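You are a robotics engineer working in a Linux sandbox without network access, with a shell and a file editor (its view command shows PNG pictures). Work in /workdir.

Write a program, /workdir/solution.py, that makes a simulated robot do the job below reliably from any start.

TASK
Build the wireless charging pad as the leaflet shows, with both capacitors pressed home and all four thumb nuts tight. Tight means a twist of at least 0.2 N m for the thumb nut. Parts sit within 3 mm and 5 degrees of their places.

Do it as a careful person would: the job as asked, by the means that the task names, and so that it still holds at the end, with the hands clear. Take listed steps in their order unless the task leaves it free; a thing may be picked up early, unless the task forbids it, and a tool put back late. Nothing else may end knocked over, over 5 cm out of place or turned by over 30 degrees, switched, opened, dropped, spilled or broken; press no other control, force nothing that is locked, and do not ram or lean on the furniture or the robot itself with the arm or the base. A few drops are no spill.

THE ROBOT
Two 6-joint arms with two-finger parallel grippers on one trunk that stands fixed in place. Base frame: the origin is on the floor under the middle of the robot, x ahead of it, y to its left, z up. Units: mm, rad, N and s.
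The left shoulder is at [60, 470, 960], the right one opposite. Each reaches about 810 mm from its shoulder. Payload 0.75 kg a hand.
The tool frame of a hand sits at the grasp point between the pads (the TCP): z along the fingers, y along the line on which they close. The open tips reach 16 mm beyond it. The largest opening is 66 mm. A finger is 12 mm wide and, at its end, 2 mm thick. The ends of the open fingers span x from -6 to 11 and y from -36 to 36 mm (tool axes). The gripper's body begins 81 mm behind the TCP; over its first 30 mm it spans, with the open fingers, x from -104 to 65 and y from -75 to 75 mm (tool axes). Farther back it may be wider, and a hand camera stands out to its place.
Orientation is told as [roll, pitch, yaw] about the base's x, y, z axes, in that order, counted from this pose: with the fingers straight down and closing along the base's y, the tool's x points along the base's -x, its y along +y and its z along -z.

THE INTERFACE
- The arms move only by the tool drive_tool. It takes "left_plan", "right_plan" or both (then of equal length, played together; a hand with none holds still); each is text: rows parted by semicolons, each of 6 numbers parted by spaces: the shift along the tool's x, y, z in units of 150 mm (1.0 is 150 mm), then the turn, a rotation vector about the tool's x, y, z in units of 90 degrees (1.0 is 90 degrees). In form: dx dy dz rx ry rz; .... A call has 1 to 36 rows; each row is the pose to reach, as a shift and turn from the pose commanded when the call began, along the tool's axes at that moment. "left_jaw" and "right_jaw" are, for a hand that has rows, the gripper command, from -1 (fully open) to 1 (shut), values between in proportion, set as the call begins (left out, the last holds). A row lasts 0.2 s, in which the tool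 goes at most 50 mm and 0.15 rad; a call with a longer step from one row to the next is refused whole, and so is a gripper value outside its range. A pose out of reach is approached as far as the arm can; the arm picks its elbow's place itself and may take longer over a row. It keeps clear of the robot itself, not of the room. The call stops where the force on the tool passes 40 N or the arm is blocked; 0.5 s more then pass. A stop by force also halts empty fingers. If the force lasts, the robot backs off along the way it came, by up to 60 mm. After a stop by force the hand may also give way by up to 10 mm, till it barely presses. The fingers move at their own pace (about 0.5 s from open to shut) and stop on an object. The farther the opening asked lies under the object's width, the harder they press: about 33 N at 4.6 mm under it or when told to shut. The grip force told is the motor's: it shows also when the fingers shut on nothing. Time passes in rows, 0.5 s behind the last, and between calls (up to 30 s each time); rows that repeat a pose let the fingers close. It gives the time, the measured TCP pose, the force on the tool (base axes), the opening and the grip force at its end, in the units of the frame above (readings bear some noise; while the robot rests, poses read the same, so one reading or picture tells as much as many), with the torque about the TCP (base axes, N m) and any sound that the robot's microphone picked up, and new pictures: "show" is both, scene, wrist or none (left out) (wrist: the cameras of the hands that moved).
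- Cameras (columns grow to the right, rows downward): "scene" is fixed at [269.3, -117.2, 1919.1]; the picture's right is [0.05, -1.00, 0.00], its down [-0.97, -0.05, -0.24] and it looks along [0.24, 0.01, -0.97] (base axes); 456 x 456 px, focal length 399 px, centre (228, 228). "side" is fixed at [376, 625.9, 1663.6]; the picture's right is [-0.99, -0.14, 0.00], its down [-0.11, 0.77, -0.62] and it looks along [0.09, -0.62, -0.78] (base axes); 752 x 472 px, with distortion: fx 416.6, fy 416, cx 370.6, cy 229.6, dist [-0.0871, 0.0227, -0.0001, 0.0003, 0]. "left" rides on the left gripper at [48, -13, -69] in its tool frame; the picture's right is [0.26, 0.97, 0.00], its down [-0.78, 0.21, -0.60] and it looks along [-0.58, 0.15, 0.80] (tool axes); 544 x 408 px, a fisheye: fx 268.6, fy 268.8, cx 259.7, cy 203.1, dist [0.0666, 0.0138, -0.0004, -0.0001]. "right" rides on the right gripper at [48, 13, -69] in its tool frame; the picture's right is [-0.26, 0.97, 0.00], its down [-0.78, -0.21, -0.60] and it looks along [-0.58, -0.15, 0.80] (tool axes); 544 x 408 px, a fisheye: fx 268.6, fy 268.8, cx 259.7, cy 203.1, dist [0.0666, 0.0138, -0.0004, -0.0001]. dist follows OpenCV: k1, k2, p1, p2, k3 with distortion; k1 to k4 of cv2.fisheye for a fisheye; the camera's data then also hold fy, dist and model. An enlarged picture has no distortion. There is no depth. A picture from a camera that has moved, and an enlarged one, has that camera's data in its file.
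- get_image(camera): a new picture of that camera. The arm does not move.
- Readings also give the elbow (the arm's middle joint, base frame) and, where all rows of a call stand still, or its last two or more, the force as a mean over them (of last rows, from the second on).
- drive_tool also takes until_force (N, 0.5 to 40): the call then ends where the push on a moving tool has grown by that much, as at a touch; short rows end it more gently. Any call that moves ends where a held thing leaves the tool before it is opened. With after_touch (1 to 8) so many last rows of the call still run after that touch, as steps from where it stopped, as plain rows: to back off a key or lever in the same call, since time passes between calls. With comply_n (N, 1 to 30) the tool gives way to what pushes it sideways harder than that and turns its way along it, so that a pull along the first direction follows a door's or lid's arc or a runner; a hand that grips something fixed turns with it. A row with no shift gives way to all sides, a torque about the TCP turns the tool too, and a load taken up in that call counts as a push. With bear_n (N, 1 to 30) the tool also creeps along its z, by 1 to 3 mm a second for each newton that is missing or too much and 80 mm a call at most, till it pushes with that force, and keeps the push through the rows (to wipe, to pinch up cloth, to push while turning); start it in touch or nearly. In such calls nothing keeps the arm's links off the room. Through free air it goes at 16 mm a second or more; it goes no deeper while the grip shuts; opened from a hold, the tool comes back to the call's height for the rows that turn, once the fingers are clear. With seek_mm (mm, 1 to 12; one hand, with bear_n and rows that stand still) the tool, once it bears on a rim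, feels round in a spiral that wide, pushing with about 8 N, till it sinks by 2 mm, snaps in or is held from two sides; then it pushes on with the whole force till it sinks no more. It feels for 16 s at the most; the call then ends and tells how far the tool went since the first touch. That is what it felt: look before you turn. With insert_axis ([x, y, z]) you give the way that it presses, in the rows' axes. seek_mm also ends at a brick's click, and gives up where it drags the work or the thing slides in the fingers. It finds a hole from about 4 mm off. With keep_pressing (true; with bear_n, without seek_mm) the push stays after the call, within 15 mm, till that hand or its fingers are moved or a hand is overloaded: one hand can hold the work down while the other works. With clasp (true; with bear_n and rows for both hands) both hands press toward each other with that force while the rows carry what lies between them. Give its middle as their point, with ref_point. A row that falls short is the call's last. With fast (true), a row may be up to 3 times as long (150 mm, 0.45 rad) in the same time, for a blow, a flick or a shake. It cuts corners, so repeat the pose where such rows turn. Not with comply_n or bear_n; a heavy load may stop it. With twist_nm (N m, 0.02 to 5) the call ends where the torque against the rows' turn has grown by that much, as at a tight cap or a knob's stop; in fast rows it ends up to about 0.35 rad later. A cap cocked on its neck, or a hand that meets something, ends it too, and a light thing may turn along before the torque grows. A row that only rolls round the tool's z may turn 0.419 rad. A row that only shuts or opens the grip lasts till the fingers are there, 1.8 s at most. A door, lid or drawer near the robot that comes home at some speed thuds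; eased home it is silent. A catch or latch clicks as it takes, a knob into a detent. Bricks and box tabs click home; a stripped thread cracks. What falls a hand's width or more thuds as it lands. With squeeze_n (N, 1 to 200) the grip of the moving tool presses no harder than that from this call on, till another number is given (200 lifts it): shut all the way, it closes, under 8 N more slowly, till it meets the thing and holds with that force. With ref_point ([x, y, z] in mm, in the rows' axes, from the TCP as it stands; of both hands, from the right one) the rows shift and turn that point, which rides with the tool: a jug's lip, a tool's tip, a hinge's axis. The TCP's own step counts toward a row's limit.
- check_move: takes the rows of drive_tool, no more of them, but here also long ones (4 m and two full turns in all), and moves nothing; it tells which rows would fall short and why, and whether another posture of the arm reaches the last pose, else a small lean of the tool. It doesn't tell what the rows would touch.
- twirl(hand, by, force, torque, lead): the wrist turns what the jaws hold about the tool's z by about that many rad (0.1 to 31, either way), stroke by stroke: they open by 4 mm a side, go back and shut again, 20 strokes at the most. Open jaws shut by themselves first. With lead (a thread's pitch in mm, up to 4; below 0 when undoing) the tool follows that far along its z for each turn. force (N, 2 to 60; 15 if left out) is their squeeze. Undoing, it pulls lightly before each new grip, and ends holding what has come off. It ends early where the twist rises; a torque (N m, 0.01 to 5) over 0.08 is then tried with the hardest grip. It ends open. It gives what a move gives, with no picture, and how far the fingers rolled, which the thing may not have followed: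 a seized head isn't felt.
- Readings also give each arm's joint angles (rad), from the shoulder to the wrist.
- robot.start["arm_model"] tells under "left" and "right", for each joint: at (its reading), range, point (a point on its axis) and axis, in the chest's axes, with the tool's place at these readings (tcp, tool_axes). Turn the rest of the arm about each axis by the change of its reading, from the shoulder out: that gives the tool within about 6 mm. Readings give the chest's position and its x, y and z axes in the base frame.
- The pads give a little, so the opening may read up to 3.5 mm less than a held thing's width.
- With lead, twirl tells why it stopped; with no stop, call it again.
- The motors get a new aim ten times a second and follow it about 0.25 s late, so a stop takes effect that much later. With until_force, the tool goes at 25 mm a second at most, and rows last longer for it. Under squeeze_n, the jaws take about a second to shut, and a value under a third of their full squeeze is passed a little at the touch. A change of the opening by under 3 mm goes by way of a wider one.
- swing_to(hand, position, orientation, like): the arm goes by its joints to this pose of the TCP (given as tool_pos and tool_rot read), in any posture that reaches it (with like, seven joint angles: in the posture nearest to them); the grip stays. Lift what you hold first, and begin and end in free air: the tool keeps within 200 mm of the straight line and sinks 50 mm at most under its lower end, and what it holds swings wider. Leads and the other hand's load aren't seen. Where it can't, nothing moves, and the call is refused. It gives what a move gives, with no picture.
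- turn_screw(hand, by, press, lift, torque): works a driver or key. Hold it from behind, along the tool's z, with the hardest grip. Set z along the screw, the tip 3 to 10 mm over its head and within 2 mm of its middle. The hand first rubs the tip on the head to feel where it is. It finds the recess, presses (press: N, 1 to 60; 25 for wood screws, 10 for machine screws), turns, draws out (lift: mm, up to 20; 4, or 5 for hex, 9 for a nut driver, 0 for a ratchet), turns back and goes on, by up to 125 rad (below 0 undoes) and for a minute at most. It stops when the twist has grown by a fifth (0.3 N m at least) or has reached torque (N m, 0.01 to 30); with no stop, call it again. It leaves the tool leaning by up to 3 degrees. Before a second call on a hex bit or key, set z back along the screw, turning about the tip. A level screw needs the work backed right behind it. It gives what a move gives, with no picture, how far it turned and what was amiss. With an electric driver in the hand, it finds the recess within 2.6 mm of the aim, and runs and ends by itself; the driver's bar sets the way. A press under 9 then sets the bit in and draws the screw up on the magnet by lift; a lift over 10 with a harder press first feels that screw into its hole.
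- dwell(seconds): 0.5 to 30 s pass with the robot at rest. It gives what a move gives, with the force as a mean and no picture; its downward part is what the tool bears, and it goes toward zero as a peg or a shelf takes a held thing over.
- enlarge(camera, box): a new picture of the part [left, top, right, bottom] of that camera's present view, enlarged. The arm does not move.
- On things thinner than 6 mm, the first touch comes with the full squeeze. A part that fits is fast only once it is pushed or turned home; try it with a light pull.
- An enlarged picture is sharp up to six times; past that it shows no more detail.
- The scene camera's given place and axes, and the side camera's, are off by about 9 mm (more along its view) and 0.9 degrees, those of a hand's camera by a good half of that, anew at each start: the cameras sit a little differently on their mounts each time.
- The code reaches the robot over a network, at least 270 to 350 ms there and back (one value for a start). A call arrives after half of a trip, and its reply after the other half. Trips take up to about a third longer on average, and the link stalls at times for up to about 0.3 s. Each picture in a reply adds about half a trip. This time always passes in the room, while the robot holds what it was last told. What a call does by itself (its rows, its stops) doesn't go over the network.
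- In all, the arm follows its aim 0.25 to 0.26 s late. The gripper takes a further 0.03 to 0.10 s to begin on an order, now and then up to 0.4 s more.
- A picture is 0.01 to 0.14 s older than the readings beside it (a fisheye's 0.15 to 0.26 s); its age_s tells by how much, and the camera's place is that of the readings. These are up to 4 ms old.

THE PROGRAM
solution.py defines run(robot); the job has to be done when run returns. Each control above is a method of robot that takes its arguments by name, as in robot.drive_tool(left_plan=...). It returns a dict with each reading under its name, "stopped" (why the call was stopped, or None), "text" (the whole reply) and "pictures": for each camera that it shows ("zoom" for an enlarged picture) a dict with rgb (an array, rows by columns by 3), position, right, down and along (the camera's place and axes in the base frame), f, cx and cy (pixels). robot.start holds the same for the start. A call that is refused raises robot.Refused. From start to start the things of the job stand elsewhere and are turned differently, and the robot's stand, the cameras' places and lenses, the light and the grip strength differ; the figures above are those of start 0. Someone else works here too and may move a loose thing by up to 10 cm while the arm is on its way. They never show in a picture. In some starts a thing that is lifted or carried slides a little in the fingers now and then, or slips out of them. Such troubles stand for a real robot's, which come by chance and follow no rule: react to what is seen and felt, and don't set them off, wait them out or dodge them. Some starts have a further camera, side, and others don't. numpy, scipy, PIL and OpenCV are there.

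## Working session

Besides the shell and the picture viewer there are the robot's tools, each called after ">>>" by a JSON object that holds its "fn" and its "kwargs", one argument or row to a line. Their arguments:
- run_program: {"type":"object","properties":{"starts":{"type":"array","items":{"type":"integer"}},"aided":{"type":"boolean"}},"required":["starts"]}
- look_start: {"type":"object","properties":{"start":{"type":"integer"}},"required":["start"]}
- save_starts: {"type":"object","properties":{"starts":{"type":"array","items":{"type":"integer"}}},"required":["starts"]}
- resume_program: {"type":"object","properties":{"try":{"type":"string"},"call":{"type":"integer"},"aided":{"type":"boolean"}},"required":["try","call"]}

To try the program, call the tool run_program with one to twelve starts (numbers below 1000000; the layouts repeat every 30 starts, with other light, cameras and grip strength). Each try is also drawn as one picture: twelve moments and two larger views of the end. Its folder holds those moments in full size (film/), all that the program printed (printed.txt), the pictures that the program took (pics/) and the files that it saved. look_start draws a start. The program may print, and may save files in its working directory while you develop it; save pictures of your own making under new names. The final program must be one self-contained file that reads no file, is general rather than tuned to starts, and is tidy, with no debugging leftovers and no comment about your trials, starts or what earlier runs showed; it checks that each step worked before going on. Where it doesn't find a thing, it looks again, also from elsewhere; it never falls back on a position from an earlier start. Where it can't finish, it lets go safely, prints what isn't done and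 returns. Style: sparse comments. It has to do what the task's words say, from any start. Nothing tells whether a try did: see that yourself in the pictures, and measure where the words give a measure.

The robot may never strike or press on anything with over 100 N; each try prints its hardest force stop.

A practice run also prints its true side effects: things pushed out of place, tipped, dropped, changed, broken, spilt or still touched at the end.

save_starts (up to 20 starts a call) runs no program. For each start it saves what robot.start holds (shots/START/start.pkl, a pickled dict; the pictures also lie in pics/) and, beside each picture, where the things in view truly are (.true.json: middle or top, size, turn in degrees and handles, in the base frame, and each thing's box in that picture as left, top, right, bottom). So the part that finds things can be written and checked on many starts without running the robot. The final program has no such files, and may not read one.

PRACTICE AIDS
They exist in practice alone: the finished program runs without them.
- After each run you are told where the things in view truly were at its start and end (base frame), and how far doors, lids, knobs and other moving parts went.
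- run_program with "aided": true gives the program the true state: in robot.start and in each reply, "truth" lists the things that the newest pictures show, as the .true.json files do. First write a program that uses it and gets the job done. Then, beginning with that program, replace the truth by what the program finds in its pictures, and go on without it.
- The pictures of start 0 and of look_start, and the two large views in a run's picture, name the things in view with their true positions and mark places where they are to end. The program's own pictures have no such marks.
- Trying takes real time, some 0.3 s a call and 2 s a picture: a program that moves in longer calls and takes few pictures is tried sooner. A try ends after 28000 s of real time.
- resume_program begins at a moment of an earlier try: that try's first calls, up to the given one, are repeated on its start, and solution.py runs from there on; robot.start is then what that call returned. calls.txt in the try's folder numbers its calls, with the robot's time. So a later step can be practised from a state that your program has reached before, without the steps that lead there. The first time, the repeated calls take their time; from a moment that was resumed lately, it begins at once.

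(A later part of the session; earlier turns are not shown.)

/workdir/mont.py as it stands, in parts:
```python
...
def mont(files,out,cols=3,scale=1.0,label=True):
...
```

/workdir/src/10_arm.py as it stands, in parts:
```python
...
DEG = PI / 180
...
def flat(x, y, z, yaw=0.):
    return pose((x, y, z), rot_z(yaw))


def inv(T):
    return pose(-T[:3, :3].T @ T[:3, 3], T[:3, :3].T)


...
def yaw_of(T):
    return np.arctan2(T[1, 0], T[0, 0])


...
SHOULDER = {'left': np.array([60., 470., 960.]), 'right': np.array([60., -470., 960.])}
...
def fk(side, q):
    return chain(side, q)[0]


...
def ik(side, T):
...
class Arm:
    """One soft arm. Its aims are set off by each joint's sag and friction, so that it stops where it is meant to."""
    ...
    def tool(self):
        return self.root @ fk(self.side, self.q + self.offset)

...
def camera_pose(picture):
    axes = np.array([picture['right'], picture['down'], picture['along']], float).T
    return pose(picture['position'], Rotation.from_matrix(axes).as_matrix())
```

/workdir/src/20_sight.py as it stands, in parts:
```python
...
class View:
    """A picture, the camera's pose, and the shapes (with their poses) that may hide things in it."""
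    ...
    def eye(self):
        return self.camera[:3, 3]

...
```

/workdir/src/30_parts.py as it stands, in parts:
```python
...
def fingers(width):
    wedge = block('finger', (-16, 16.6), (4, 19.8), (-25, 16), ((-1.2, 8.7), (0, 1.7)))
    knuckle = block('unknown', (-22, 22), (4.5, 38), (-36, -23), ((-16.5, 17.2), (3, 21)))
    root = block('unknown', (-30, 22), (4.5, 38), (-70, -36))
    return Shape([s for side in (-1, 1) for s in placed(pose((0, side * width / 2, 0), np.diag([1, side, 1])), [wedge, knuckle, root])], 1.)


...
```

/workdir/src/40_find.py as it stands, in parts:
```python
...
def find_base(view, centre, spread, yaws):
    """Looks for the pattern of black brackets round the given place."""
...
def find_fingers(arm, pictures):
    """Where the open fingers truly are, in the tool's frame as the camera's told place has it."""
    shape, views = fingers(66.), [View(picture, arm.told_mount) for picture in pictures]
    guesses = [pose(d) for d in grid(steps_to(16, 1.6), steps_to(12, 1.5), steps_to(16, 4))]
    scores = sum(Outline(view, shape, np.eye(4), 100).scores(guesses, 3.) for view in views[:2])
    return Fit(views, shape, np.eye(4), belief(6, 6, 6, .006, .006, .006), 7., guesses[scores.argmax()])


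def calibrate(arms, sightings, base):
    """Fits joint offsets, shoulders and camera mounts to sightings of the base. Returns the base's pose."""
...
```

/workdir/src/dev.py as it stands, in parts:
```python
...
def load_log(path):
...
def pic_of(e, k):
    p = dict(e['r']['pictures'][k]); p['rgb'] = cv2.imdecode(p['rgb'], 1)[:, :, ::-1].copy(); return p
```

View /workdir/start0/pics/000_scene.png

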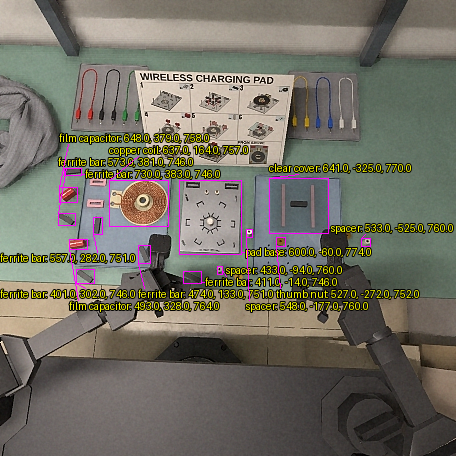

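```bash
cd /workdir && cat e6.py geo.py off.py src/dev.py mont.py build.sh m1.py; ls runs runs/010_start6 runs/008_start5 v | head -150
```

```text
def view_of(arm, picture=None):
    tool = arm.tool
    return View(picture or arm.picture, tool @ arm.mount, [(fingers(arm.width), tool)])

def looking_at(arm, point, distance, turn=0., lean=0., cant=0., ray=(0, -.33, 1)):
    away = np.asarray(point) - SHOULDER[arm.side]
    for extra in np.arange(0, .7, .05):
        T = tool_at((0, 0, 0), np.arctan2(away[1], away[0]) + turn, lean, cant)
        T = pose(R=rot_exp(unit(np.cross(away, UP)) * extra)) @ T
        T = shifted(T, point - apply(T @ arm.mount, unit(np.array(ray)) * distance))
        if arm.joints_for(T)[2] > .6: break
    return T

def run(robot):
    robot=Spy(robot)
    A=[Arm(robot,s) for s in SHOULDER]
    for a in A: a.sync()
    park={'left':tool_at((300,450,1000)),'right':tool_at((300,-450,1000))}
    A[1].move(park['right']); base=None; sight=[]
    for a in A:
        sg=1 if a.side=='left' else -1
        robot.tag='first'
        a.move(looking_at(a,(490,0,BENCH) if base is None else base[:3,3],370,sg*.5),hold=1,look=True,jaw=66.)
        a.fingers=find_fingers(a,[a.picture,robot.start['pictures'][a.side]]); a.mount=inv(a.fingers.pose)@a.told_mount
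        v=view_of(a); f=find_base(v,(490,0),200,np.arange(0,360,4)*DEG)
        print(a.side,'fingers %.2f'%a.fingers.support,f and f.support)
        if f is None: return
        sight.append((a,camera_pose(a.picture),v.camera,f)); base=calibrate(A[:A.index(a)+1],sight,f.pose if base is None else base)
        robot.tag='cal'
        for turn,lean,cant,d in ((0,.45,0,260),(-.9,0,0,220),(-.5,.3,-.25,230),(0,0,0,190),(.7,.3,.25,230),(1.3,0,0,260)):
            a.move(looking_at(a,apply(base,(10,0,10)),d,sg*turn,lean,sg*cant),hold=1,look=True); v=view_of(a)
            f=find_base(v,base[:2,3],40,yaw_of(base)+np.arange(-6,7,3)*DEG)
            if f: 
                sight.append((a,camera_pose(a.picture),v.camera,f)); print('  %.2f'%f.support,difference(f.pose,base)*[1,1,1,57,57,57])
                base=calibrate(A[:A.index(a)+1],sight,base)
        robot.tag='survey'; c=apply(base,(24,0,0))
        for dx,dy in ((-160,20),(-160,230),(-30,230),(120,250),(140,440),(-10,440),(-160,440)):
            P=c+[dx,sg*dy,0]; away=P-SHOULDER[a.side]
            a.move(looking_at(a,P,310,-np.arctan2(away[1],away[0])-sg*.25,0,ray=(0,-.5,1)),hold=1,look=True)
        a.move(park[a.side])
    print(a.reply['time'],[x.offset*57 for x in A],base[:3,3],yaw_of(base)*57.3)
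    pickle.dump(dict(base=base,arms={a.side:(a.offset,a.root,a.mount,a.told_mount) for a in A}),open('cal.pkl','wb'))
exec(open('/workdir/off.py').read()); exec(open('/workdir/src/20_sight.py').read())
from mont import mont
def draw(view, items, scale=2, gamma=.75):
    im=np.clip(view.rgb,0,255); im=(255*(im/255.)**gamma).astype(np.uint8)[:,:,::-1]
    im=cv2.resize(im,None,fx=scale,fy=scale,interpolation=cv2.INTER_CUBIC)
    for o,T in items:
        if not len(o): continue
        if not hasattr(o,'found'): o.search(T,2.)
        px=view.project(apply(T,o.points)); e,_=o.errors(T)
        for p,m,x in zip(px,o.merit,e):
            c=(0,255,0) if m>0 and abs(x)<.8 else (0,200,255) if m>0 else (255,0,255)
            cv2.circle(im,tuple(np.round(((p+.5)*scale-.5)*8).astype(int)),6,c,-1,cv2.LINE_AA,3)
    return im
def wire(im,view,solids,T,scale=2,col=(0,255,255)):
    for _,r in solids:
        for a,b in ((r,np.roll(r,-1,1)),(r[:-1],r[1:])):
            for p,q in zip(a.reshape(-1,3),b.reshape(-1,3)):
                px=view.project(apply(T,np.linspace(p,q,12)))
                cv2.polylines(im,[np.round(((px+.5)*scale-.5)*8).astype(np.int32)],False,col,1,cv2.LINE_AA,3)
    return im
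def bundle(make,G,groups,poses,free,reaches,prior=None,sig=1.5,quiet=False):
    """groups: list of lists of views sharing a pose."""
    G=dict(G); G0=dict(G); names=list(free); P0=list(poses); poses=list(poses)
    for reach in reaches:
        S=Shape(make(G),1.); D=[]
        for n in names:
            H=dict(G); H[n]+=1e-3; D.append((np.vstack([r.reshape(-1,3) for _,r in make(H)])-S.corners)/1e-3)
        D=np.array(D); m=len(names); N=m+6*len(groups); A=np.zeros((N,N)); b=np.zeros(N); outs=[]; sup=[]
        for k,(vs,T) in enumerate(zip(groups,poses)):
            outs.append([])
            for v in vs:
                o=Outline(v,S,T,2500); outs[-1].append(o)
                if len(o)<5: continue
                sc=v.focal[0]/268.6; w=max(reach*sc**.7,2.); o.search(T,w); e,J=o.errors(T)
                en,sh=S.ends[o.index],S.share[o.index]
                dP=(D[:,en[:,0]]*(1-sh)+D[:,en[:,1]]*sh)@T[:3,:3].T
                Jg=(dP*J[:,:3]).sum(2).T; JJ=np.c_[Jg,J]; t=o.merit/(1+(e/(.35*w))**2)**2/20
                idx=np.r_[np.arange(m),m+6*k+np.arange(6)]
                A[np.ix_(idx,idx)]+=JJ.T@(JJ*t[:,None]); b[idx]+=JJ.T@(t*e); sup.append(np.mean((o.merit>0)*(np.abs(e)<1)))
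            pr=belief(20,20,20,.1,.1,.1) if prior is None else prior; s=slice(m+6*k,m+6*k+6); A[s,s]+=pr; b[s]-=pr@difference(T,P0[k])
        for i,n in enumerate(names): A[i,i]+=1/sig**2; b[i]-=(G[n]-G0[n])/sig**2
        x=np.linalg.solve(A,b); C=np.linalg.inv(A)
        for i,n in enumerate(names): G[n]+=x[i]
        poses=[nudged(T,x[m+6*k:m+6*k+6]) for k,T in enumerate(poses)]
    if not quiet: print('sup %.2f '%np.mean(sup)+' '.join('%s=%.2f(%.2f)'%(n,G[n],C[i,i]**.5) for i,n in enumerate(names)))
    return G,poses,outs
import glob
exec(open('/workdir/src/10_arm.py').read()); exec(open('/workdir/src/dev.py').read())
def read_of(r,h):
    return pose(r[h+'_tool_pos'],Rotation.from_euler('xyz',r[h+'_tool_rot']).as_matrix()@DOWN)
def commands(L,h):
    """(entry, commanded pose) for each move of hand h"""
    aim=None
    for e in L:
        kw=e['kw']
        if e['name']=='swing_to' and kw['hand']==h:
            aim=pose(kw['position'],Rotation.from_euler('xyz',kw['orientation']).as_matrix()@DOWN); yield e,aim
        elif e['name']=='drive_tool' and h+'_plan' in kw and aim is not None:
            v=np.array(kw[h+'_plan'].split(';')[-1].split(),float)
            aim=aim@pose(v[:3]*150,rot_exp(v[3:]*PI/2)); yield e,aim
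import pickle, time, sys, os
np.set_printoptions(precision=2, suppress=True, linewidth=200)


class Spy:
    """Development wrapper: logs each call with its reply, pictures apart."""
    def __init__(self, robot):
        self.tag = None; self.r = robot; self.start = robot.start; self.Refused = robot.Refused; self.n = 0
        self.f = open('log.pkl', 'wb'); self.keep('start', {}, robot.start); self.t0 = time.time(); self.tag = None
    def keep(self, name, kw, r):
        r = dict(r); P = {}
        for k, p in (r.get('pictures') or {}).items():
            P[k] = dict(p); P[k]['rgb'] = cv2.imencode('.jpg', p['rgb'][:, :, ::-1], [1, 97, cv2.IMWRITE_JPEG_SAMPLING_FACTOR, cv2.IMWRITE_JPEG_SAMPLING_FACTOR_444])[1]
        r['pictures'] = P
        pickle.dump(dict(n=self.n, name=name, kw=kw, r=r, tag=getattr(self, 'tag', None)), self.f); self.f.flush()
    def __getattr__(self, name):
        def call(**kw):
            r = getattr(self.r, name)(**kw); self.n += 1; self.keep(name, kw, r); return r
        return call


def load_log(path):
    out = []
    with open(path, 'rb') as f:
        while True:
            try: e = pickle.load(f)
            except Exception: return out
            out.append(e)


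def pic_of(e, k):
    p = dict(e['r']['pictures'][k]); p['rgb'] = cv2.imdecode(p['rgb'], 1)[:, :, ::-1].copy(); return p
import sys,cv2,numpy as np
def mont(files,out,cols=3,scale=1.0,label=True):
    ims=[cv2.imread(f) if isinstance(f,str) else f for f in files]
    ims=[cv2.resize(i,None,fx=scale,fy=scale,interpolation=cv2.INTER_CUBIC if scale>1 else cv2.INTER_AREA) if scale!=1 else i.copy() for i in ims]
    h=max(i.shape[0] for i in ims); w=max(i.shape[1] for i in ims)
    rows=(len(ims)+cols-1)//cols
    M=np.zeros((rows*h,cols*w,3),np.uint8)
    for k,i in enumerate(ims):
        if label and isinstance(files[k],str): cv2.putText(i,files[k].split('/')[-1][:-4],(3,12),0,0.45,(0,255,255),1)
        M[k//cols*h:k//cols*h+i.shape[0],k%cols*w:k%cols*w+i.shape[1]]=i
    cv2.imwrite(out,M)
if __name__=='__main__':
    mont(sys.argv[4:],sys.argv[1],int(sys.argv[2]),float(sys.argv[3]))
#!/bin/bash
cat "$@" > /workdir/solution.py
exec(open('/workdir/c2.py').read().split("if __name__")[0]); exec(open('/workdir/src/30_parts.py').read())
FS=fingers(66)
def cal_views(run):
    L=load_log(f'runs/{run}/log.pkl'); V=[]
    for h in ('left','right'):
        d=D[run,h]; x,E=fit(d,h,''); M0=nudged(inv(d['F'])@d['M'],x[12:18])
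        for e,r in zip([e for e in L[1:] if h in e['r']['pictures']],d['rec']):
            T=fk(h,r['q']+x[:6]); V.append(View(pic_of(e,h),T@M0,[(FS,T)]))
    return L,V
def ortho(V,x0,x1,y0,y1,z,res=1.):
    X,Y=np.meshgrid(np.arange(x1,x0,-res),np.arange(y1,y0,-res),indexing='ij'); P=np.dstack([X,Y,np.full(X.shape,z)])
    best=np.zeros(X.shape); out=np.zeros(X.shape+(3,))
    for v in V:
        px=v.project(P); uv=np.dstack(np.meshgrid(np.arange(0,544,4),np.arange(0,408,4))).astype(float)
        m=(v.cast(v.rays(uv).reshape(-1,3),v.others)[0]<0).reshape(uv.shape[:2]).astype(np.uint8); m=cv2.erode(m,np.ones((3,3)))
        ok=v.inside(px)&(v.sample(px/4,m)>0); d=P-v.eye; r=np.linalg.norm(d,axis=2); s=ok*(-d[...,2]/r)**4/r
        b=s>best; out[b]=v.sample(px)[b]; best=np.maximum(best,s)
    return out
if __name__=='__main__':
    ims=[]
    for run,nx,ny in (('009_start2',500,40),('009_start8',500,-10)):
        L,V=cal_views(run); im=ortho(V,nx-280,nx+330,ny-600,ny+600,745.,.7)[:,:,::-1].astype(np.uint8).copy()
        for x in range(-250,330,50): r=int((330-x)/.7); cv2.line(im,(0,r),(im.shape[1],r),(0,255,255),1); cv2.putText(im,str(x),(2,r-2),0,.45,(0,0,255),1)
        for y in range(-550,600,50): c=int((600-y)/.7); cv2.line(im,(c,0),(c,im.shape[0]),(0,255,255),1); cv2.putText(im,str(y),(c+2,12),0,.45,(0,0,255),1)
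        ims.append(im)
    mont(ims,'v/a.png',1,1)
    for s in range(30):
        t=pickle.load(open(f'shots/{s}/start.pkl','rb')); import json
        T=json.load(open(glob.glob(f'shots/{s}/pics/*scene.true.json')[0])); T=T['things'] if isinstance(T,dict) else T
        g=lambda n:[(t['centre'][:2],t['yaw']) for t in T if t['name']==n]
        print(s,g('pad base'),g('copper coil'),g('clear cover'))
runs:
001_start0
004_start1
005_start1
005_start2
005_start3
006_start0
006_start26
006_start4
007_start19
007_start5
008_start19
008_start5
009_start17
009_start2
009_start3
009_start8
010_start0
010_start11
010_start13
010_start15
010_start16
010_start22
010_start24
010_start25
010_start26
010_start28
010_start6
010_start9

runs/008_start5:
calls.txt
film
film.png
log.pkl
pics
printed.txt
solution.py

runs/010_start6:
cal.pkl
calls.txt
film
film.png
log.pkl
pics
printed.txt
solution.py

v:
008_start19.png
008_start5.png
a.png
b.png
bg.pkl
bg2.pkl
bp.pkl
c.png
cal.pkl
```

```bash
cd /workdir && cat e4.py; ls runs/008_start5/pics | head -100; python3 - <<'E'
exec(open('off.py').read())
for r in ('008_start5','008_start19'):
    L=load_log(f'runs/{r}/log.pkl')
    print(r,[(e['n'],e['tag'],list(e['r']['pictures'])) for e in L if e['r']['pictures']])
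E
```

```text
def run(robot):
    robot=Spy(robot); truth=robot.start['truth']
    A={s:Arm(robot,s) for s in SHOULDER}
    for a in A.values(): a.sync()
    def go(a,T,tag=None,n=4,**kw):
        robot.tag=tag; errs=[]
        a.move(T); errs.append(a.tool[:3,3]-T[:3,3])
        for i in range(n):
            if norm(errs[-1])<.6: break
            a.settle(T,.6,1); errs.append(a.tool[:3,3]-T[:3,3])
        print(robot.n,a.side[0],tag,np.round([norm(e) for e in errs],1),'q2 %.2f'%a.q[2])
    def view(a,c,yaw,lean,dist,tag,box=70):
        T=tool_at((0,0,0),yaw,lean); C=T@a.mount
        T=shifted(T,np.array(c)-apply(C,unit(np.array([0,-.38,1]))*dist))
        go(a,T,tag)
        r=robot.get_image(camera=a.side)
        robot.enlarge(camera=a.side,box=[260-box,max(0,105-box),260+box,max(0,105-box)+2*box])
    L,R=A['left'],A['right']
    g=lambda n:[t for t in truth if t['name']==n]
    R.move(tool_at((330,-450,1000)))
    b=g('pad base')[0]; B=flat(*b['centre'][:2],740,(b['yaw']+90)*DEG)
    for t in g('film capacitor'):
        for yaw,lean in ((-1.5,0),(0,.3),(1.2,0)):
            view(L,t['centre'],yaw,lean,150,'cap')
    c=g('copper coil')[0]['centre']
    view(L,np.add(c,[-16,0,0]),-.5,.2,190,'coil',110); view(L,np.add(c,[70,0,0]),-.5,.4,150,'tab'); view(L,np.add(c,[-16,0,0]),-.9,.2,140,'hub')
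    for p,yaw,lean in (((-20,0,10),-.8,.3),((-92,76,35),-.8,.2),((52,76,35),-.8,.3),((75,0,15),-.6,.5),((96,55,10),-.6,.5),((-60,0,10),-.8,.2)):
        view(L,apply(B,p),yaw,lean,165,'base',80)
    L.move(raised(L.tool,60),tool_at((330,400,1000)))
    for t in g('spacer')[:2]+g('thumb nut'):
        view(R,t['centre'],.7,.25,135,t['name'],55)
    c=g('clear cover')[0]['centre']
    view(R,c,.4,.3,200,'cover',110); view(R,c,.4,.4,130,'handle'); view(R,np.add(c,[-72,-76,0]),.4,.3,130,'hole')
    for p,yaw,lean in (((-20,0,10),.8,.3),((-92,-76,35),.8,.2),((52,-76,35),.8,.4),((75,0,15),.6,.55),((96,-55,10),.6,.55)):
        view(R,apply(B,p),yaw,lean,170,'base',80)
    R.move(raised(R.tool,60),tool_at((420,-150,950),.5))
    for a in (R,L):
      if a is L:
        R.move(tool_at((330,-450,1000))); L.move(tool_at((420,130,950),-.5))
      for w in (66,50,35,20,10,0):
        robot.tag='jaw'; a.move(a.tool,jaw=w,hold=4,look=True)
000_left.json
000_left.png
000_right.json
000_right.png
000_scene.json
000_scene.png
000_side.json
000_side.png
007_left.json
007_left.png
008_zoom.json
008_zoom.png
011_left.json
011_left.png
012_zoom.json
012_zoom.png
017_left.json
017_left.png
018_zoom.json
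018_zoom.png
023_left.json
023_left.png
024_zoom.json
024_zoom.png
029_left.json
029_left.png
030_zoom.json
030_zoom.png
037_left.json
037_left.png
038_zoom.json
038_zoom.png
046_left.json
046_left.png
047_zoom.json
047_zoom.png
051_left.json
051_left.png
052_zoom.json
052_zoom.png
057_left.json
057_left.png
058_zoom.json
058_zoom.png
060_left.json
060_left.png
062_zoom.json
062_zoom.png
066_left.json
066_left.png
068_zoom.json
068_zoom.png
075_left.json
075_left.png
076_zoom.json
076_zoom.png
083_left.json
083_left.png
084_zoom.json
084_zoom.png
092_left.json
092_left.png
093_zoom.json
093_zoom.png
100_left.json
100_left.png
101_zoom.json
101_zoom.png
110_right.json
110_right.png
111_zoom.json
111_zoom.png
118_right.json
118_right.png
119_zoom.json
119_zoom.png
125_right.json
125_right.png
126_zoom.json
126_zoom.png
129_right.json
129_right.png
130_zoom.json
130_zoom.png
135_right.json
135_right.png
136_zoom.json
136_zoom.png
143_right.json
143_right.png
144_zoom.json
144_zoom.png
151_right.json
151_right.png
152_zoom.json
152_zoom.png
156_right.json
156_right.png
157_zoom.json
157_zoom.png
008_start5 [(0, None, ['scene', 'right', 'left', 'side']), (6, 'cap', ['left']), (7, 'cap', ['zoom']), (9, 'cap', ['left']), (10, 'cap', ['zoom']), (14, 'cap', ['left']), (15, 'cap', ['zoom']), (19, 'cap', ['left']), (20, 'cap', ['zoom']), (24, 'cap', ['left']), (25, 'cap', ['zoom']), (31, 'cap', ['left']), (32, 'cap', ['zoom']), (38, 'coil', ['left']), (39, 'coil', ['zoom']), (42, 'tab', ['left']), (43, 'tab', ['zoom']), (47, 'hub', ['left']), (48, 'hub', ['zoom']), (50, 'base', ['left']), (51, 'base', ['zoom']), (55, 'base', ['left']), (56, 'base', ['zoom']), (62, 'base', ['left']), (63, 'base', ['zoom']), (69, 'base', ['left']), (70, 'base', ['zoom']), (76, 'base', ['left']), (77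, 'base', ['zoom']), (83, 'base', ['left']), (84, 'base', ['zoom']), (91, 'spacer', ['right']), (92, 'spacer', ['zoom']), (98, 'spacer', ['right']), (99, 'spacer', ['zoom']), (104, 'thumb nut', ['right']), (105, 'thumb nut', ['zoom']), (108, 'cover', ['right']), (109, 'cover', ['zoom']), (113, 'handle', ['right']), (114, 'handle', ['zoom']), (120, 'hole', ['right']), (121, 'hole', ['zoom']), (127, 'base', ['right']), (128, 'base', ['zoom']), (132, 'base', ['right']), (133, 'base', ['zoom']), (136, 'base', ['right']), (137, 'base', ['zoom']), (143, 'base', ['right']), (144, 'base', ['zoom']), (150, 'base', ['right']), (151, 'base', ['zoom']), (153, 'jaw', ['right']), (154, 'jaw', ['right']), (155, 'jaw', ['right']), (156, 'jaw', ['right']), (157, 'jaw', ['right']), (158, 'jaw', ['right']), (161, 'jaw', ['left']), (162, 'jaw', ['left']), (163, 'jaw', ['left']), (164, 'jaw', ['left']), (165, 'jaw', ['left']), (166, 'jaw', ['left'])]
008_start19 [(0, None, ['scene', 'right', 'left', 'side']), (9, 'cap', ['left']), (10, 'cap', ['zoom']), (16, 'cap', ['left']), (17, 'cap', ['zoom']), (20, 'cap', ['left']), (21, 'cap', ['zoom']), (27, 'cap', ['left']), (28, 'cap', ['zoom']), (30, 'cap', ['left']), (31, 'cap', ['zoom']), (36, 'cap', ['left']), (37, 'cap', ['zoom']), (40, 'coil', ['left']), (41, 'coil', ['zoom']), (46, 'tab', ['left']), (47, 'tab', ['zoom']), (51, 'hub', ['left']), (52, 'hub', ['zoom']), (56, 'base', ['left']), (57, 'base', ['zoom']), (60, 'base', ['left']), (61, 'base', ['zoom']), (67, 'base', ['left']), (68, 'base', ['zoom']), (73, 'base', ['left']), (74, 'base', ['zoom']), (80, 'base', ['left']), (81, 'base', ['zoom']), (87, 'base', ['left']), (88, 'base', ['zoom']), (95, 'spacer', ['right']), (96, 'spacer', ['zoom']), (102, 'spacer', ['right']), (103, 'spacer',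 ['zoom']), (107, 'thumb nut', ['right']), (108, 'thumb nut', ['zoom']), (111, 'cover', ['right']), (112, 'cover', ['zoom']), (117, 'handle', ['right']), (118, 'handle', ['zoom']), (121, 'hole', ['right']), (122, 'hole', ['zoom']), (127, 'base', ['right']), (128, 'base', ['zoom']), (134, 'base', ['right']), (135, 'base', ['zoom']), (141, 'base', ['right']), (142, 'base', ['zoom']), (148, 'base', ['right']), (149, 'base', ['zoom']), (152, 'base', ['right']), (153, 'base', ['zoom']), (155, 'jaw', ['right']), (156, 'jaw', ['right']), (157, 'jaw', ['right']), (158, 'jaw', ['right']), (159, 'jaw', ['right']), (160, 'jaw', ['right']), (163, 'jaw', ['left']), (164, 'jaw', ['left']), (165, 'jaw', ['left']), (166, 'jaw', ['left']), (167, 'jaw', ['left']), (168, 'jaw', ['left'])]
```

View /workdir/v/008_start5.png

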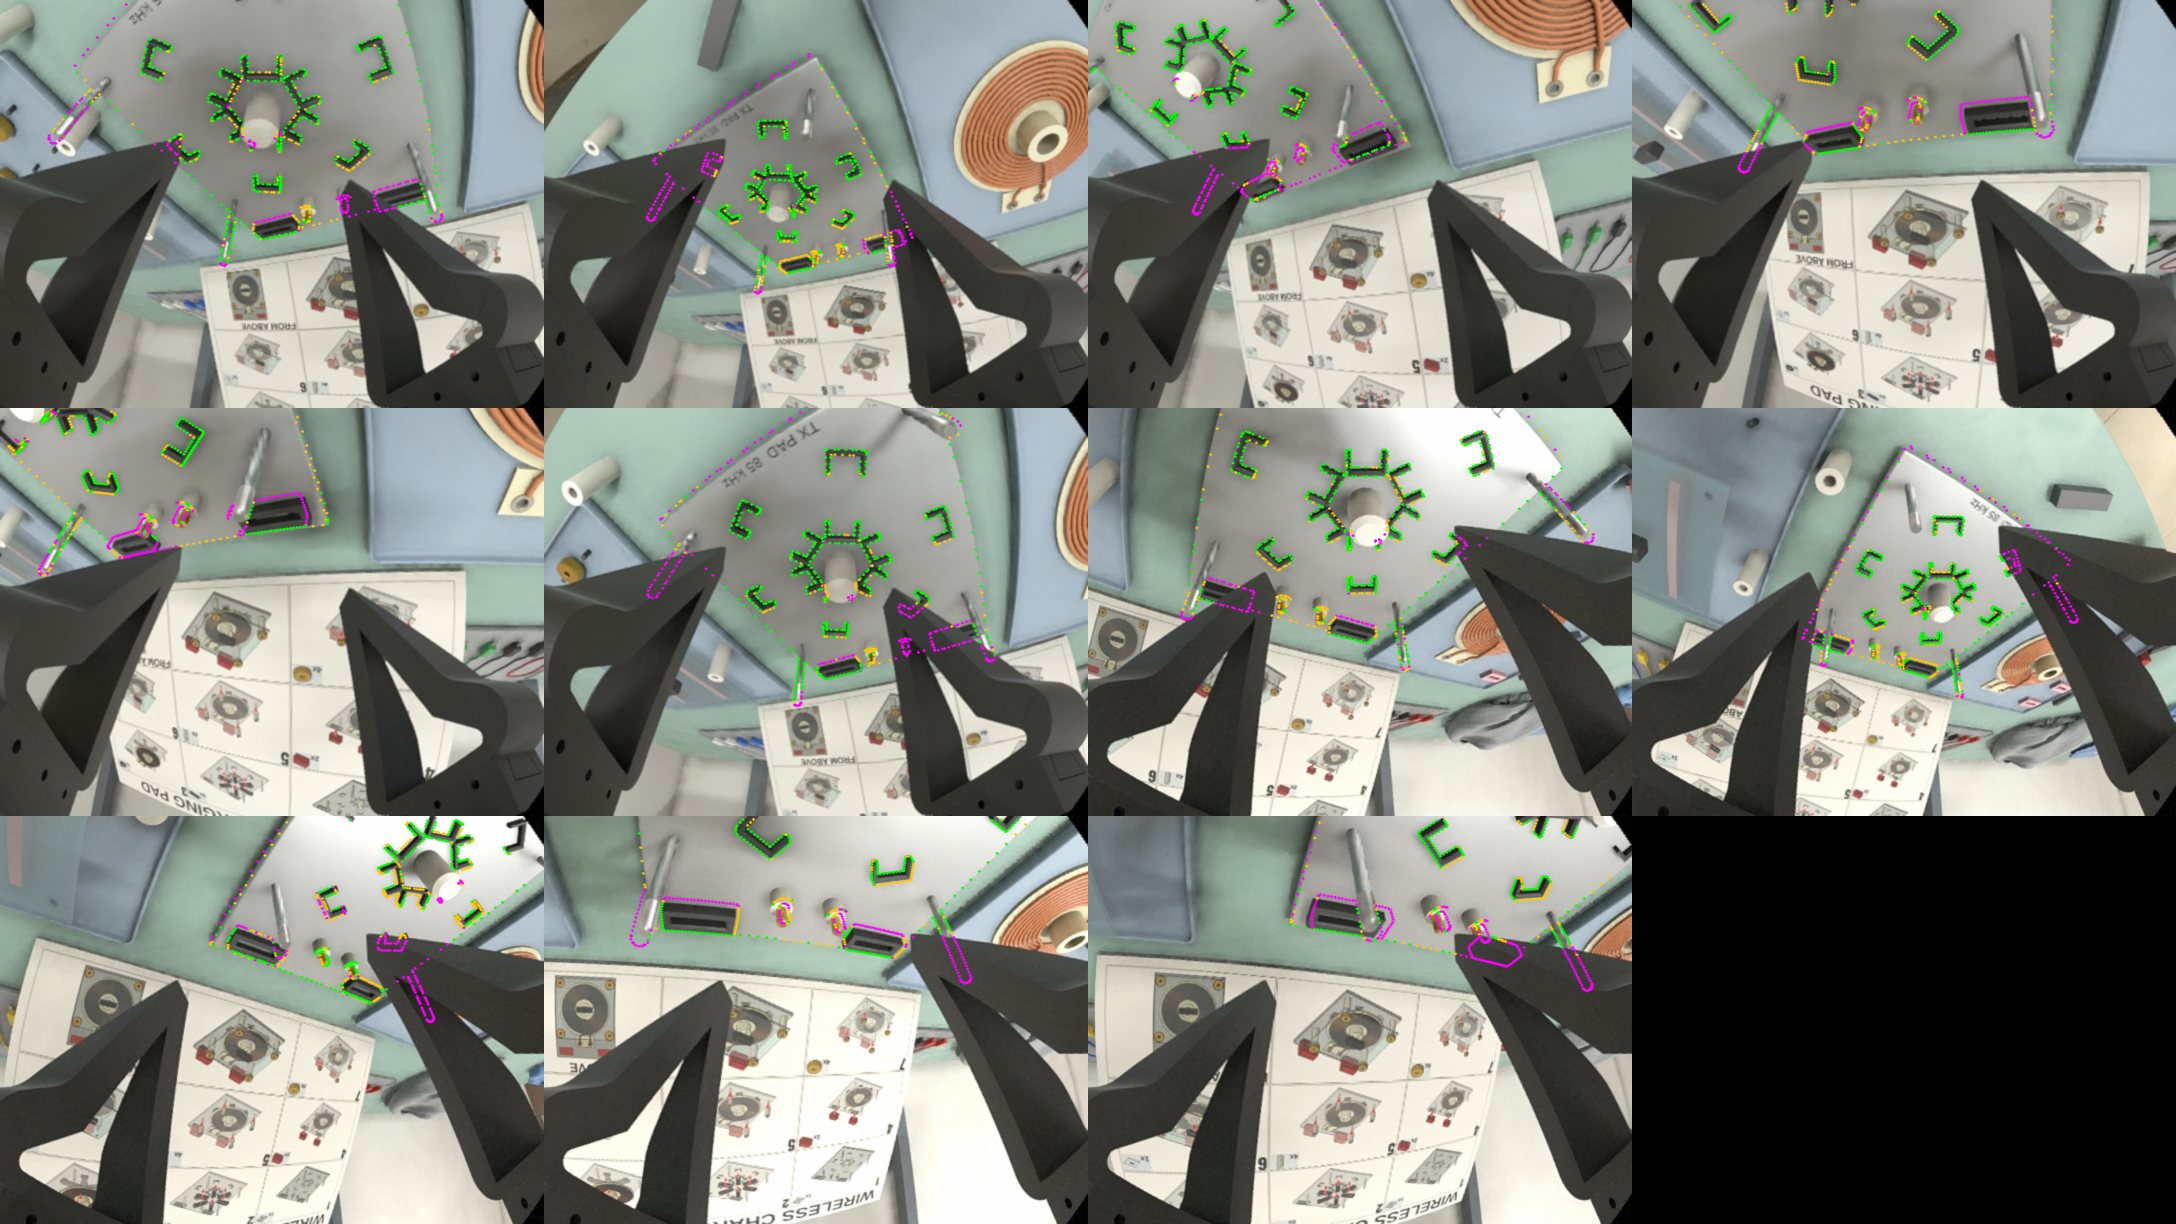

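```bash
cd /workdir && python3 - <<'E'
exec(open('geo.py').read())
ims=[]
L=load_log('runs/008_start5/log.pkl')
for e in L:
    if 'zoom' in e['r']['pictures'] and e['tag']!='base': ims.append(pic_of(e,'zoom')['rgb'][:,:,::-1].copy())
mont(ims,'v/a.png',5,.75)
print(L[0]['r']['truth'])
E
```

```text
[{'name': 'pad base', 'centre': [542.0, -2.0, 774.0], 'size': [180.0, 228.0, 67.0], 'yaw': -86.0, 'tilt': 0, 'foot_top_z': [740.0, 807.0]}, {'name': 'ferrite bar', 'centre': [517.0, 336.0, 751.0], 'size': [50.0, 15.0, 12.0], 'yaw': -52.0, 'tilt': 0, 'foot_top_z': [745.0, 757.0]}, {'name': 'ferrite bar', 'centre': [415.0, 283.0, 751.0], 'size': [50.0, 15.0, 12.0], 'yaw': -167.0, 'tilt': 0, 'foot_top_z': [745.0, 757.0]}, {'name': 'ferrite bar', 'centre': [607.0, 425.0, 746.0], 'size': [50.0, 15.0, 12.0], 'yaw': 10.0, 'tilt': 0, 'foot_top_z': [740.0, 752.0]}, {'name': 'ferrite bar', 'centre': [395.0, 429.0, 746.0], 'size': [50.0, 15.0, 12.0], 'yaw': 146.0, 'tilt': 0, 'foot_top_z': [740.0, 752.0]}, {'name': 'ferrite bar', 'centre': [379.0, 32.0, 746.0], 'size': [50.0, 15.0, 12.0], 'yaw': -53.0, 'tilt': 0, 'foot_top_z': [740.0, 752.0]}, {'name': 'ferrite bar', 'centre': [354.0, 210.0, 746.0], 'size': [50.0, 15.0, 12.0], 'yaw': 43.0, 'tilt': 0, 'foot_top_z': [740.0, 752.0]}, {'name': 'copper coil', 'centre': [581.0, 210.0, 757.0], 'size': [148.0, 180.0, 24.0], 'yaw': -90.0, 'tilt': 0, 'foot_top_z': [745.0, 769.0]}, {'name': 'clear cover', 'centre': [591.0, -275.0, 770.0], 'size': [176.0, 168.0, 22.0], 'yaw': -90.0, 'tilt': 0, 'foot_top_z': [759.0, 781.0]}, {'name': 'spacer', 'centre': [382.0, -106.0, 760.0], 'size': [16.0, 16.0, 40.0], 'yaw': -156.0, 'tilt': 0, 'foot_top_z': [740.0, 780.0]}, {'name': 'spacer', 'centre': [465.0, -128.0, 760.0], 'size': [16.0, 16.0, 40.0], 'yaw': 33.0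, 'tilt': 0, 'foot_top_z': [740.0, 780.0]}, {'name': 'spacer', 'centre': [435.0, -505.0, 760.0], 'size': [16.0, 16.0, 40.0], 'yaw': -129.0, 'tilt': 0, 'foot_top_z': [740.0, 780.0]}, {'name': 'spacer', 'centre': [570.0, -154.0, 765.0], 'size': [16.0, 16.0, 40.0], 'yaw': 129.0, 'tilt': 0, 'foot_top_z': [745.0, 785.0]}, {'name': 'film capacitor', 'centre': [447.0, 425.0, 750.0], 'size': [42.0, 20.0, 36.0], 'yaw': -156.0, 'tilt': 90, 'foot_top_z': [740.0, 760.0]}, {'name': 'film capacitor', 'centre': [369.0, 139.0, 762.0], 'size': [42.0, 20.0, 36.0], 'yaw': 150.0, 'tilt': 33, 'foot_top_z': [735.0, 789.0]}, {'name': 'thumb nut', 'centre': [447.0, -311.0, 752.0], 'size': [25.0, 25.0, 14.0], 'yaw': 116.0, 'tilt': 0, 'foot_top_z': [745.0, 759.0]}]
```

View /workdir/v/a.png

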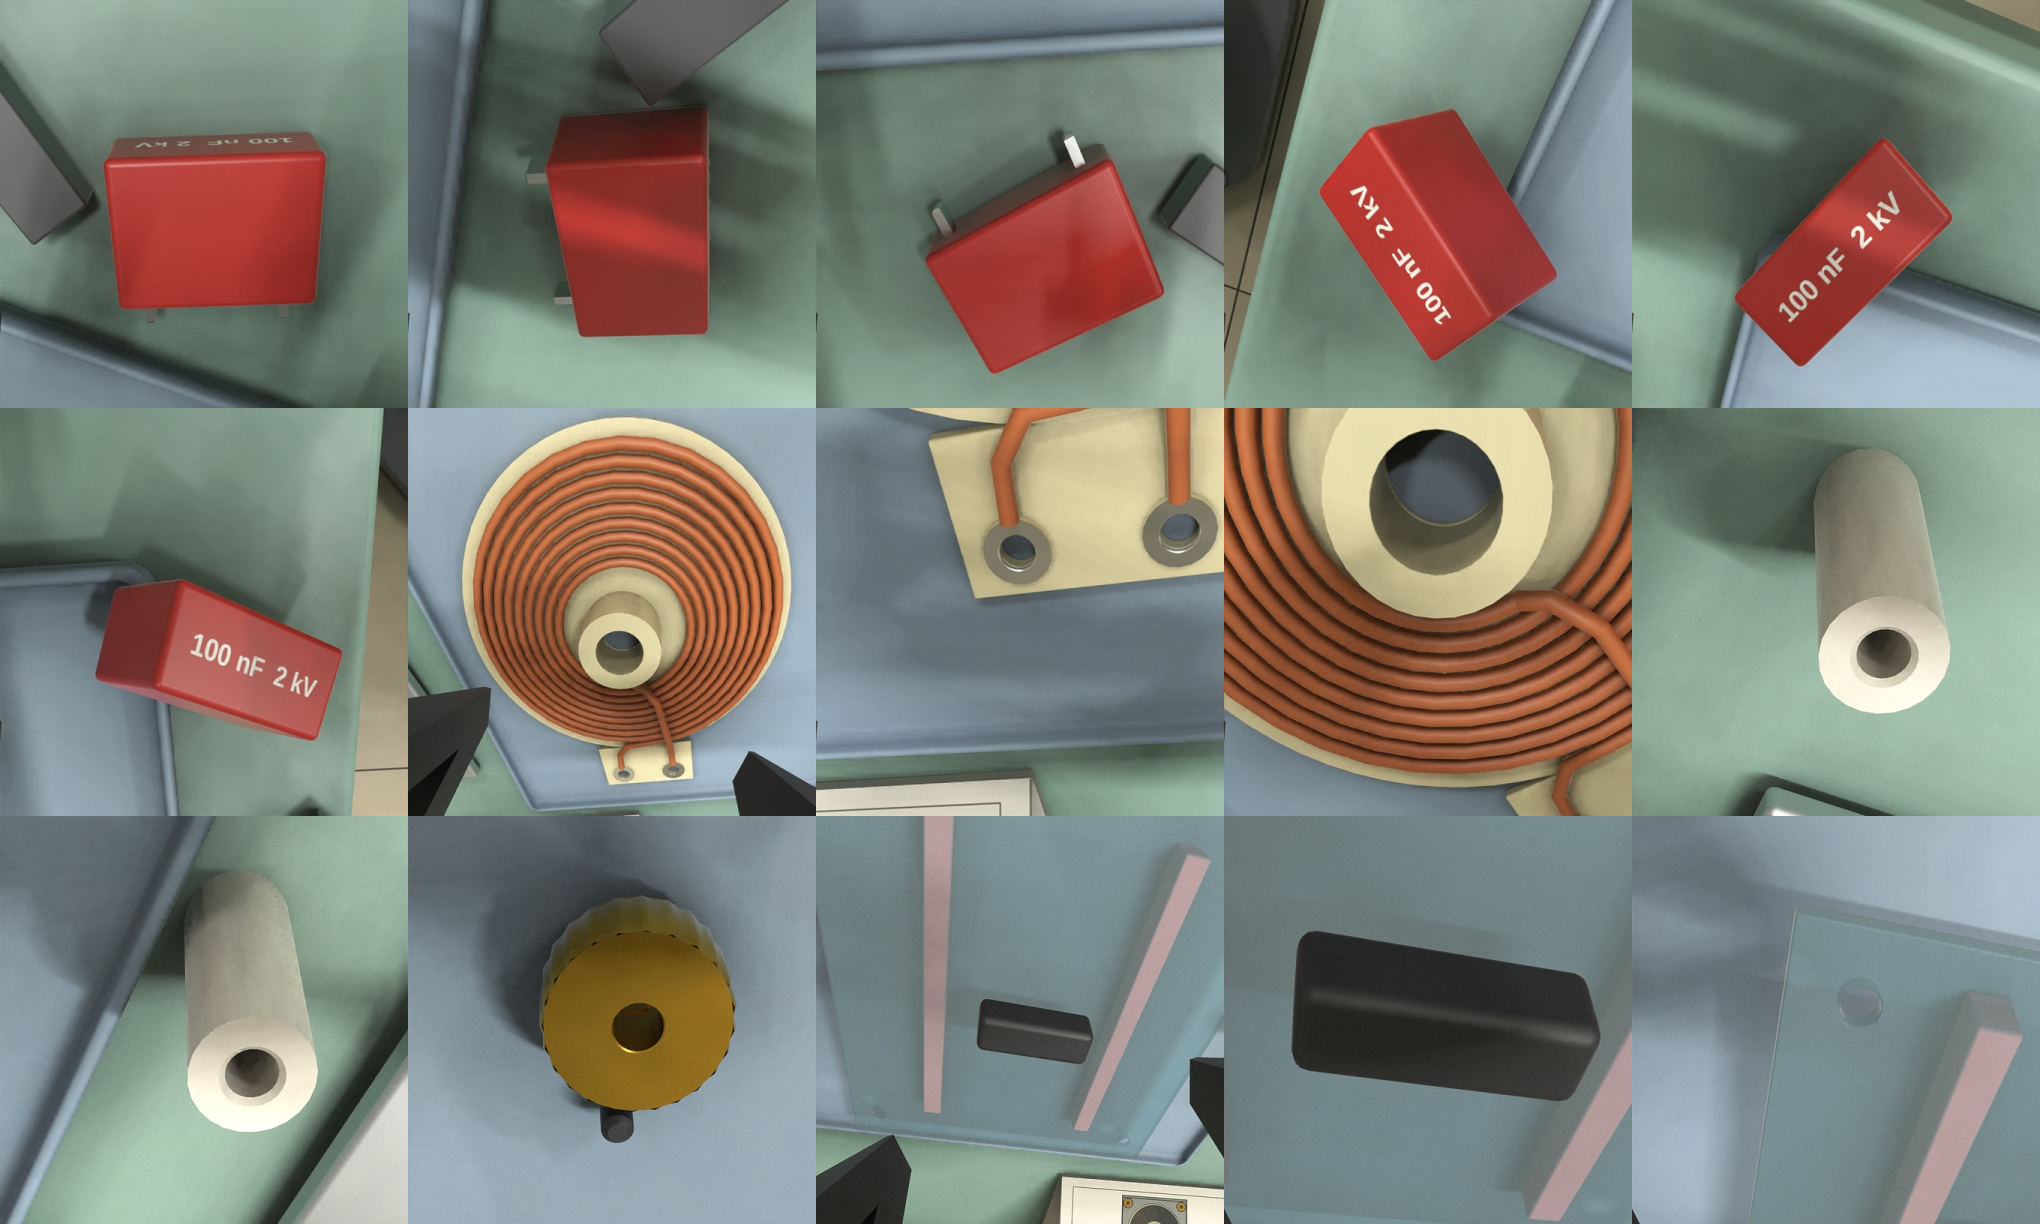

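```bash
cd /workdir && cat > p0.py <<'E'
exec(open('/workdir/geo.py').read()); exec(open('/workdir/src/30_parts.py').read()); exec(open('/workdir/src/40_find.py').read())
class Fake:
    def __init__(s,start): s.start=start
def full(e):
    r=dict(e['r']); r['pictures']={k:pic_of(e,k) for k in r['pictures']}; return r
def arms_of(L,cal=None):
    r=full(L[0]); A={s:Arm(Fake(r),s) for s in SHOULDER}
    if cal:
        for s,a in A.items(): a.offset,a.root,a.mount,a.told_mount=cal['arms'][s]
    return A
def view_at(a,p):
    q=ik(a.side,camera_pose(p)@inv(a.told_mount)); tool=a.root@fk(a.side,q+a.offset)
    v=View(p,tool@a.mount,[(fingers(66.),tool)]); v.tool=tool; return v
def calib008(run):
    L=load_log(f'runs/{run}/log.pkl'); A=arms_of(L); b=[t for t in L[0]['r']['truth'] if t['name']=='pad base'][0]
    base=flat(*b['centre'][:2],740,(b['yaw']+90)*DEG)@flat(-24,0,0); sight=[]
    for s,a in A.items():
        P=[pic_of(e,s) for e in L if e['tag']=='base' and s in e['r']['pictures']]
        a.fingers=find_fingers(a,P[:2]); a.mount=inv(a.fingers.pose)@a.told_mount
        for p in P:
            v=view_at(a,p); f=find_base(v,base[:2,3],60,yaw_of(base)+np.arange(-9,10,3)*DEG)
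            if f: sight.append((a,camera_pose(p),v.camera,f))
    base=calibrate(list(A.values()),sight,base); print(run,len(sight),base[:3,3],yaw_of(base)/DEG)
    pickle.dump(dict(base=base,arms={a.side:(a.offset,a.root,a.mount,a.told_mount) for a in A.values()}),open(f'runs/{run}/cal.pkl','wb'))
def load(run):
    L=load_log(f'runs/{run}/log.pkl'); cal=pickle.load(open(f'runs/{run}/cal.pkl','rb')); A=arms_of(L,cal); V=[]; side=None
    for e in L[1:]:
        for k in e['r']['pictures']:
            if k in A: side=k
            if k in A or k=='zoom':
                v=view_at(A[side],pic_of(e,k)); v.tag,v.kind,v.side,v.n=e['tag'],k,side,e['n']; V.append(v)
    truth=L[0]['r'].get('truth'); X=np.eye(4)
    if truth:
        b=[t for t in truth if t['name']=='pad base'][0]
        X=cal['base']@inv(flat(*b['centre'][:2],740,(b['yaw']+90)*DEG)@flat(-24,0,0))
    return L,A,V,cal['base'],truth,X
if __name__=='__main__':
    for r in ('008_start5','008_start19'): calib008(r)
E
export OMP_NUM_THREADS=1; python3 p0.py; python3 - <<'E'
import glob,json
for s in (0,5,9,16):
    T=json.load(open(glob.glob(f'/workdir/shots/{s}/pics/*scene.true.json')[0])); 
    T=T['things'] if isinstance(T,dict) else T
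    print([t for t in T if t['name'] in('film capacitor','clear cover')])
E
```

```text
008_start5 11 [519.64  -7.39 740.  ] 3.4614330445207506
008_start19 11 [476.81  53.58 740.  ] -0.16374173692569854
[{'name': 'clear cover', 'centre': [641.0, -325.0, 770.0], 'size': [176.0, 168.0, 22.0], 'yaw': -90.0, 'tilt': 0, 'foot_top_z': [759.0, 781.0], 'box': [269, 178, 328, 233]}, {'name': 'film capacitor', 'centre': [493.0, 328.0, 764.0], 'size': [42.0, 20.0, 36.0], 'yaw': -77.0, 'tilt': 2, 'foot_top_z': [745.0, 783.0], 'box': [69, 239, 87, 249]}, {'name': 'film capacitor', 'centre': [648.0, 379.0, 758.0], 'size': [42.0, 20.0, 36.0], 'yaw': -49.0, 'tilt': 0, 'foot_top_z': [740.0, 776.0], 'box': [59, 187, 77, 202]}]
[{'name': 'clear cover', 'centre': [591.0, -275.0, 770.0], 'size': [176.0, 168.0, 22.0], 'yaw': -90.0, 'tilt': 0, 'foot_top_z': [759.0, 781.0], 'box': [158, 332, 252, 434]}, {'name': 'film capacitor', 'centre': [447.0, 425.0, 750.0], 'size': [42.0, 20.0, 36.0], 'yaw': -156.0, 'tilt': 90, 'foot_top_z': [740.0, 760.0], 'box': [321, 154, 338, 169]}, {'name': 'film capacitor', 'centre': [369.0, 139.0, 762.0], 'size': [42.0, 20.0, 36.0], 'yaw': 150.0, 'tilt': 33, 'foot_top_z': [735.0, 789.0], 'box': [239, 202, 253, 220]}]
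[{'name': 'clear cover', 'centre': [541.0, -325.0, 770.0], 'size': [176.0, 168.0, 22.0], 'yaw': -90.0, 'tilt': 0, 'foot_top_z': [759.0, 781.0], 'box': [115, 226, 185, 290]}, {'name': 'film capacitor', 'centre': [672.0, 194.0, 750.0], 'size': [42.0, 20.0, 36.0], 'yaw': 38.0, 'tilt': 90, 'foot_top_z': [740.0, 760.0], 'box': [309, 325, 327, 343]}, {'name': 'film capacitor', 'centre': [444.0, 425.0, 758.0], 'size': [42.0, 20.0, 36.0], 'yaw': -179.0, 'tilt': 0, 'foot_top_z': [740.0, 776.0], 'box': [401, 260, 412, 276]}]
[{'name': 'clear cover', 'centre': [541.0, -175.0, 770.0], 'size': [176.0, 168.0, 22.0], 'yaw': -90.0, 'tilt': 0, 'foot_top_z': [759.0, 781.0], 'box': [273, 171, 339, 228]}, {'name': 'film capacitor', 'centre': [570.0, 478.0, 765.0], 'size': [42.0, 20.0, 36.0], 'yaw': 114.0, 'tilt': 2, 'foot_top_z': [746.0, 783.0], 'box': [62, 194, 81, 209]}, {'name': 'film capacitor', 'centre': [339.0, 412.0, 764.0], 'size': [42.0, 20.0, 36.0], 'yaw': -5.0, 'tilt': 3, 'foot_top_z': [745.0, 783.0]}]
```

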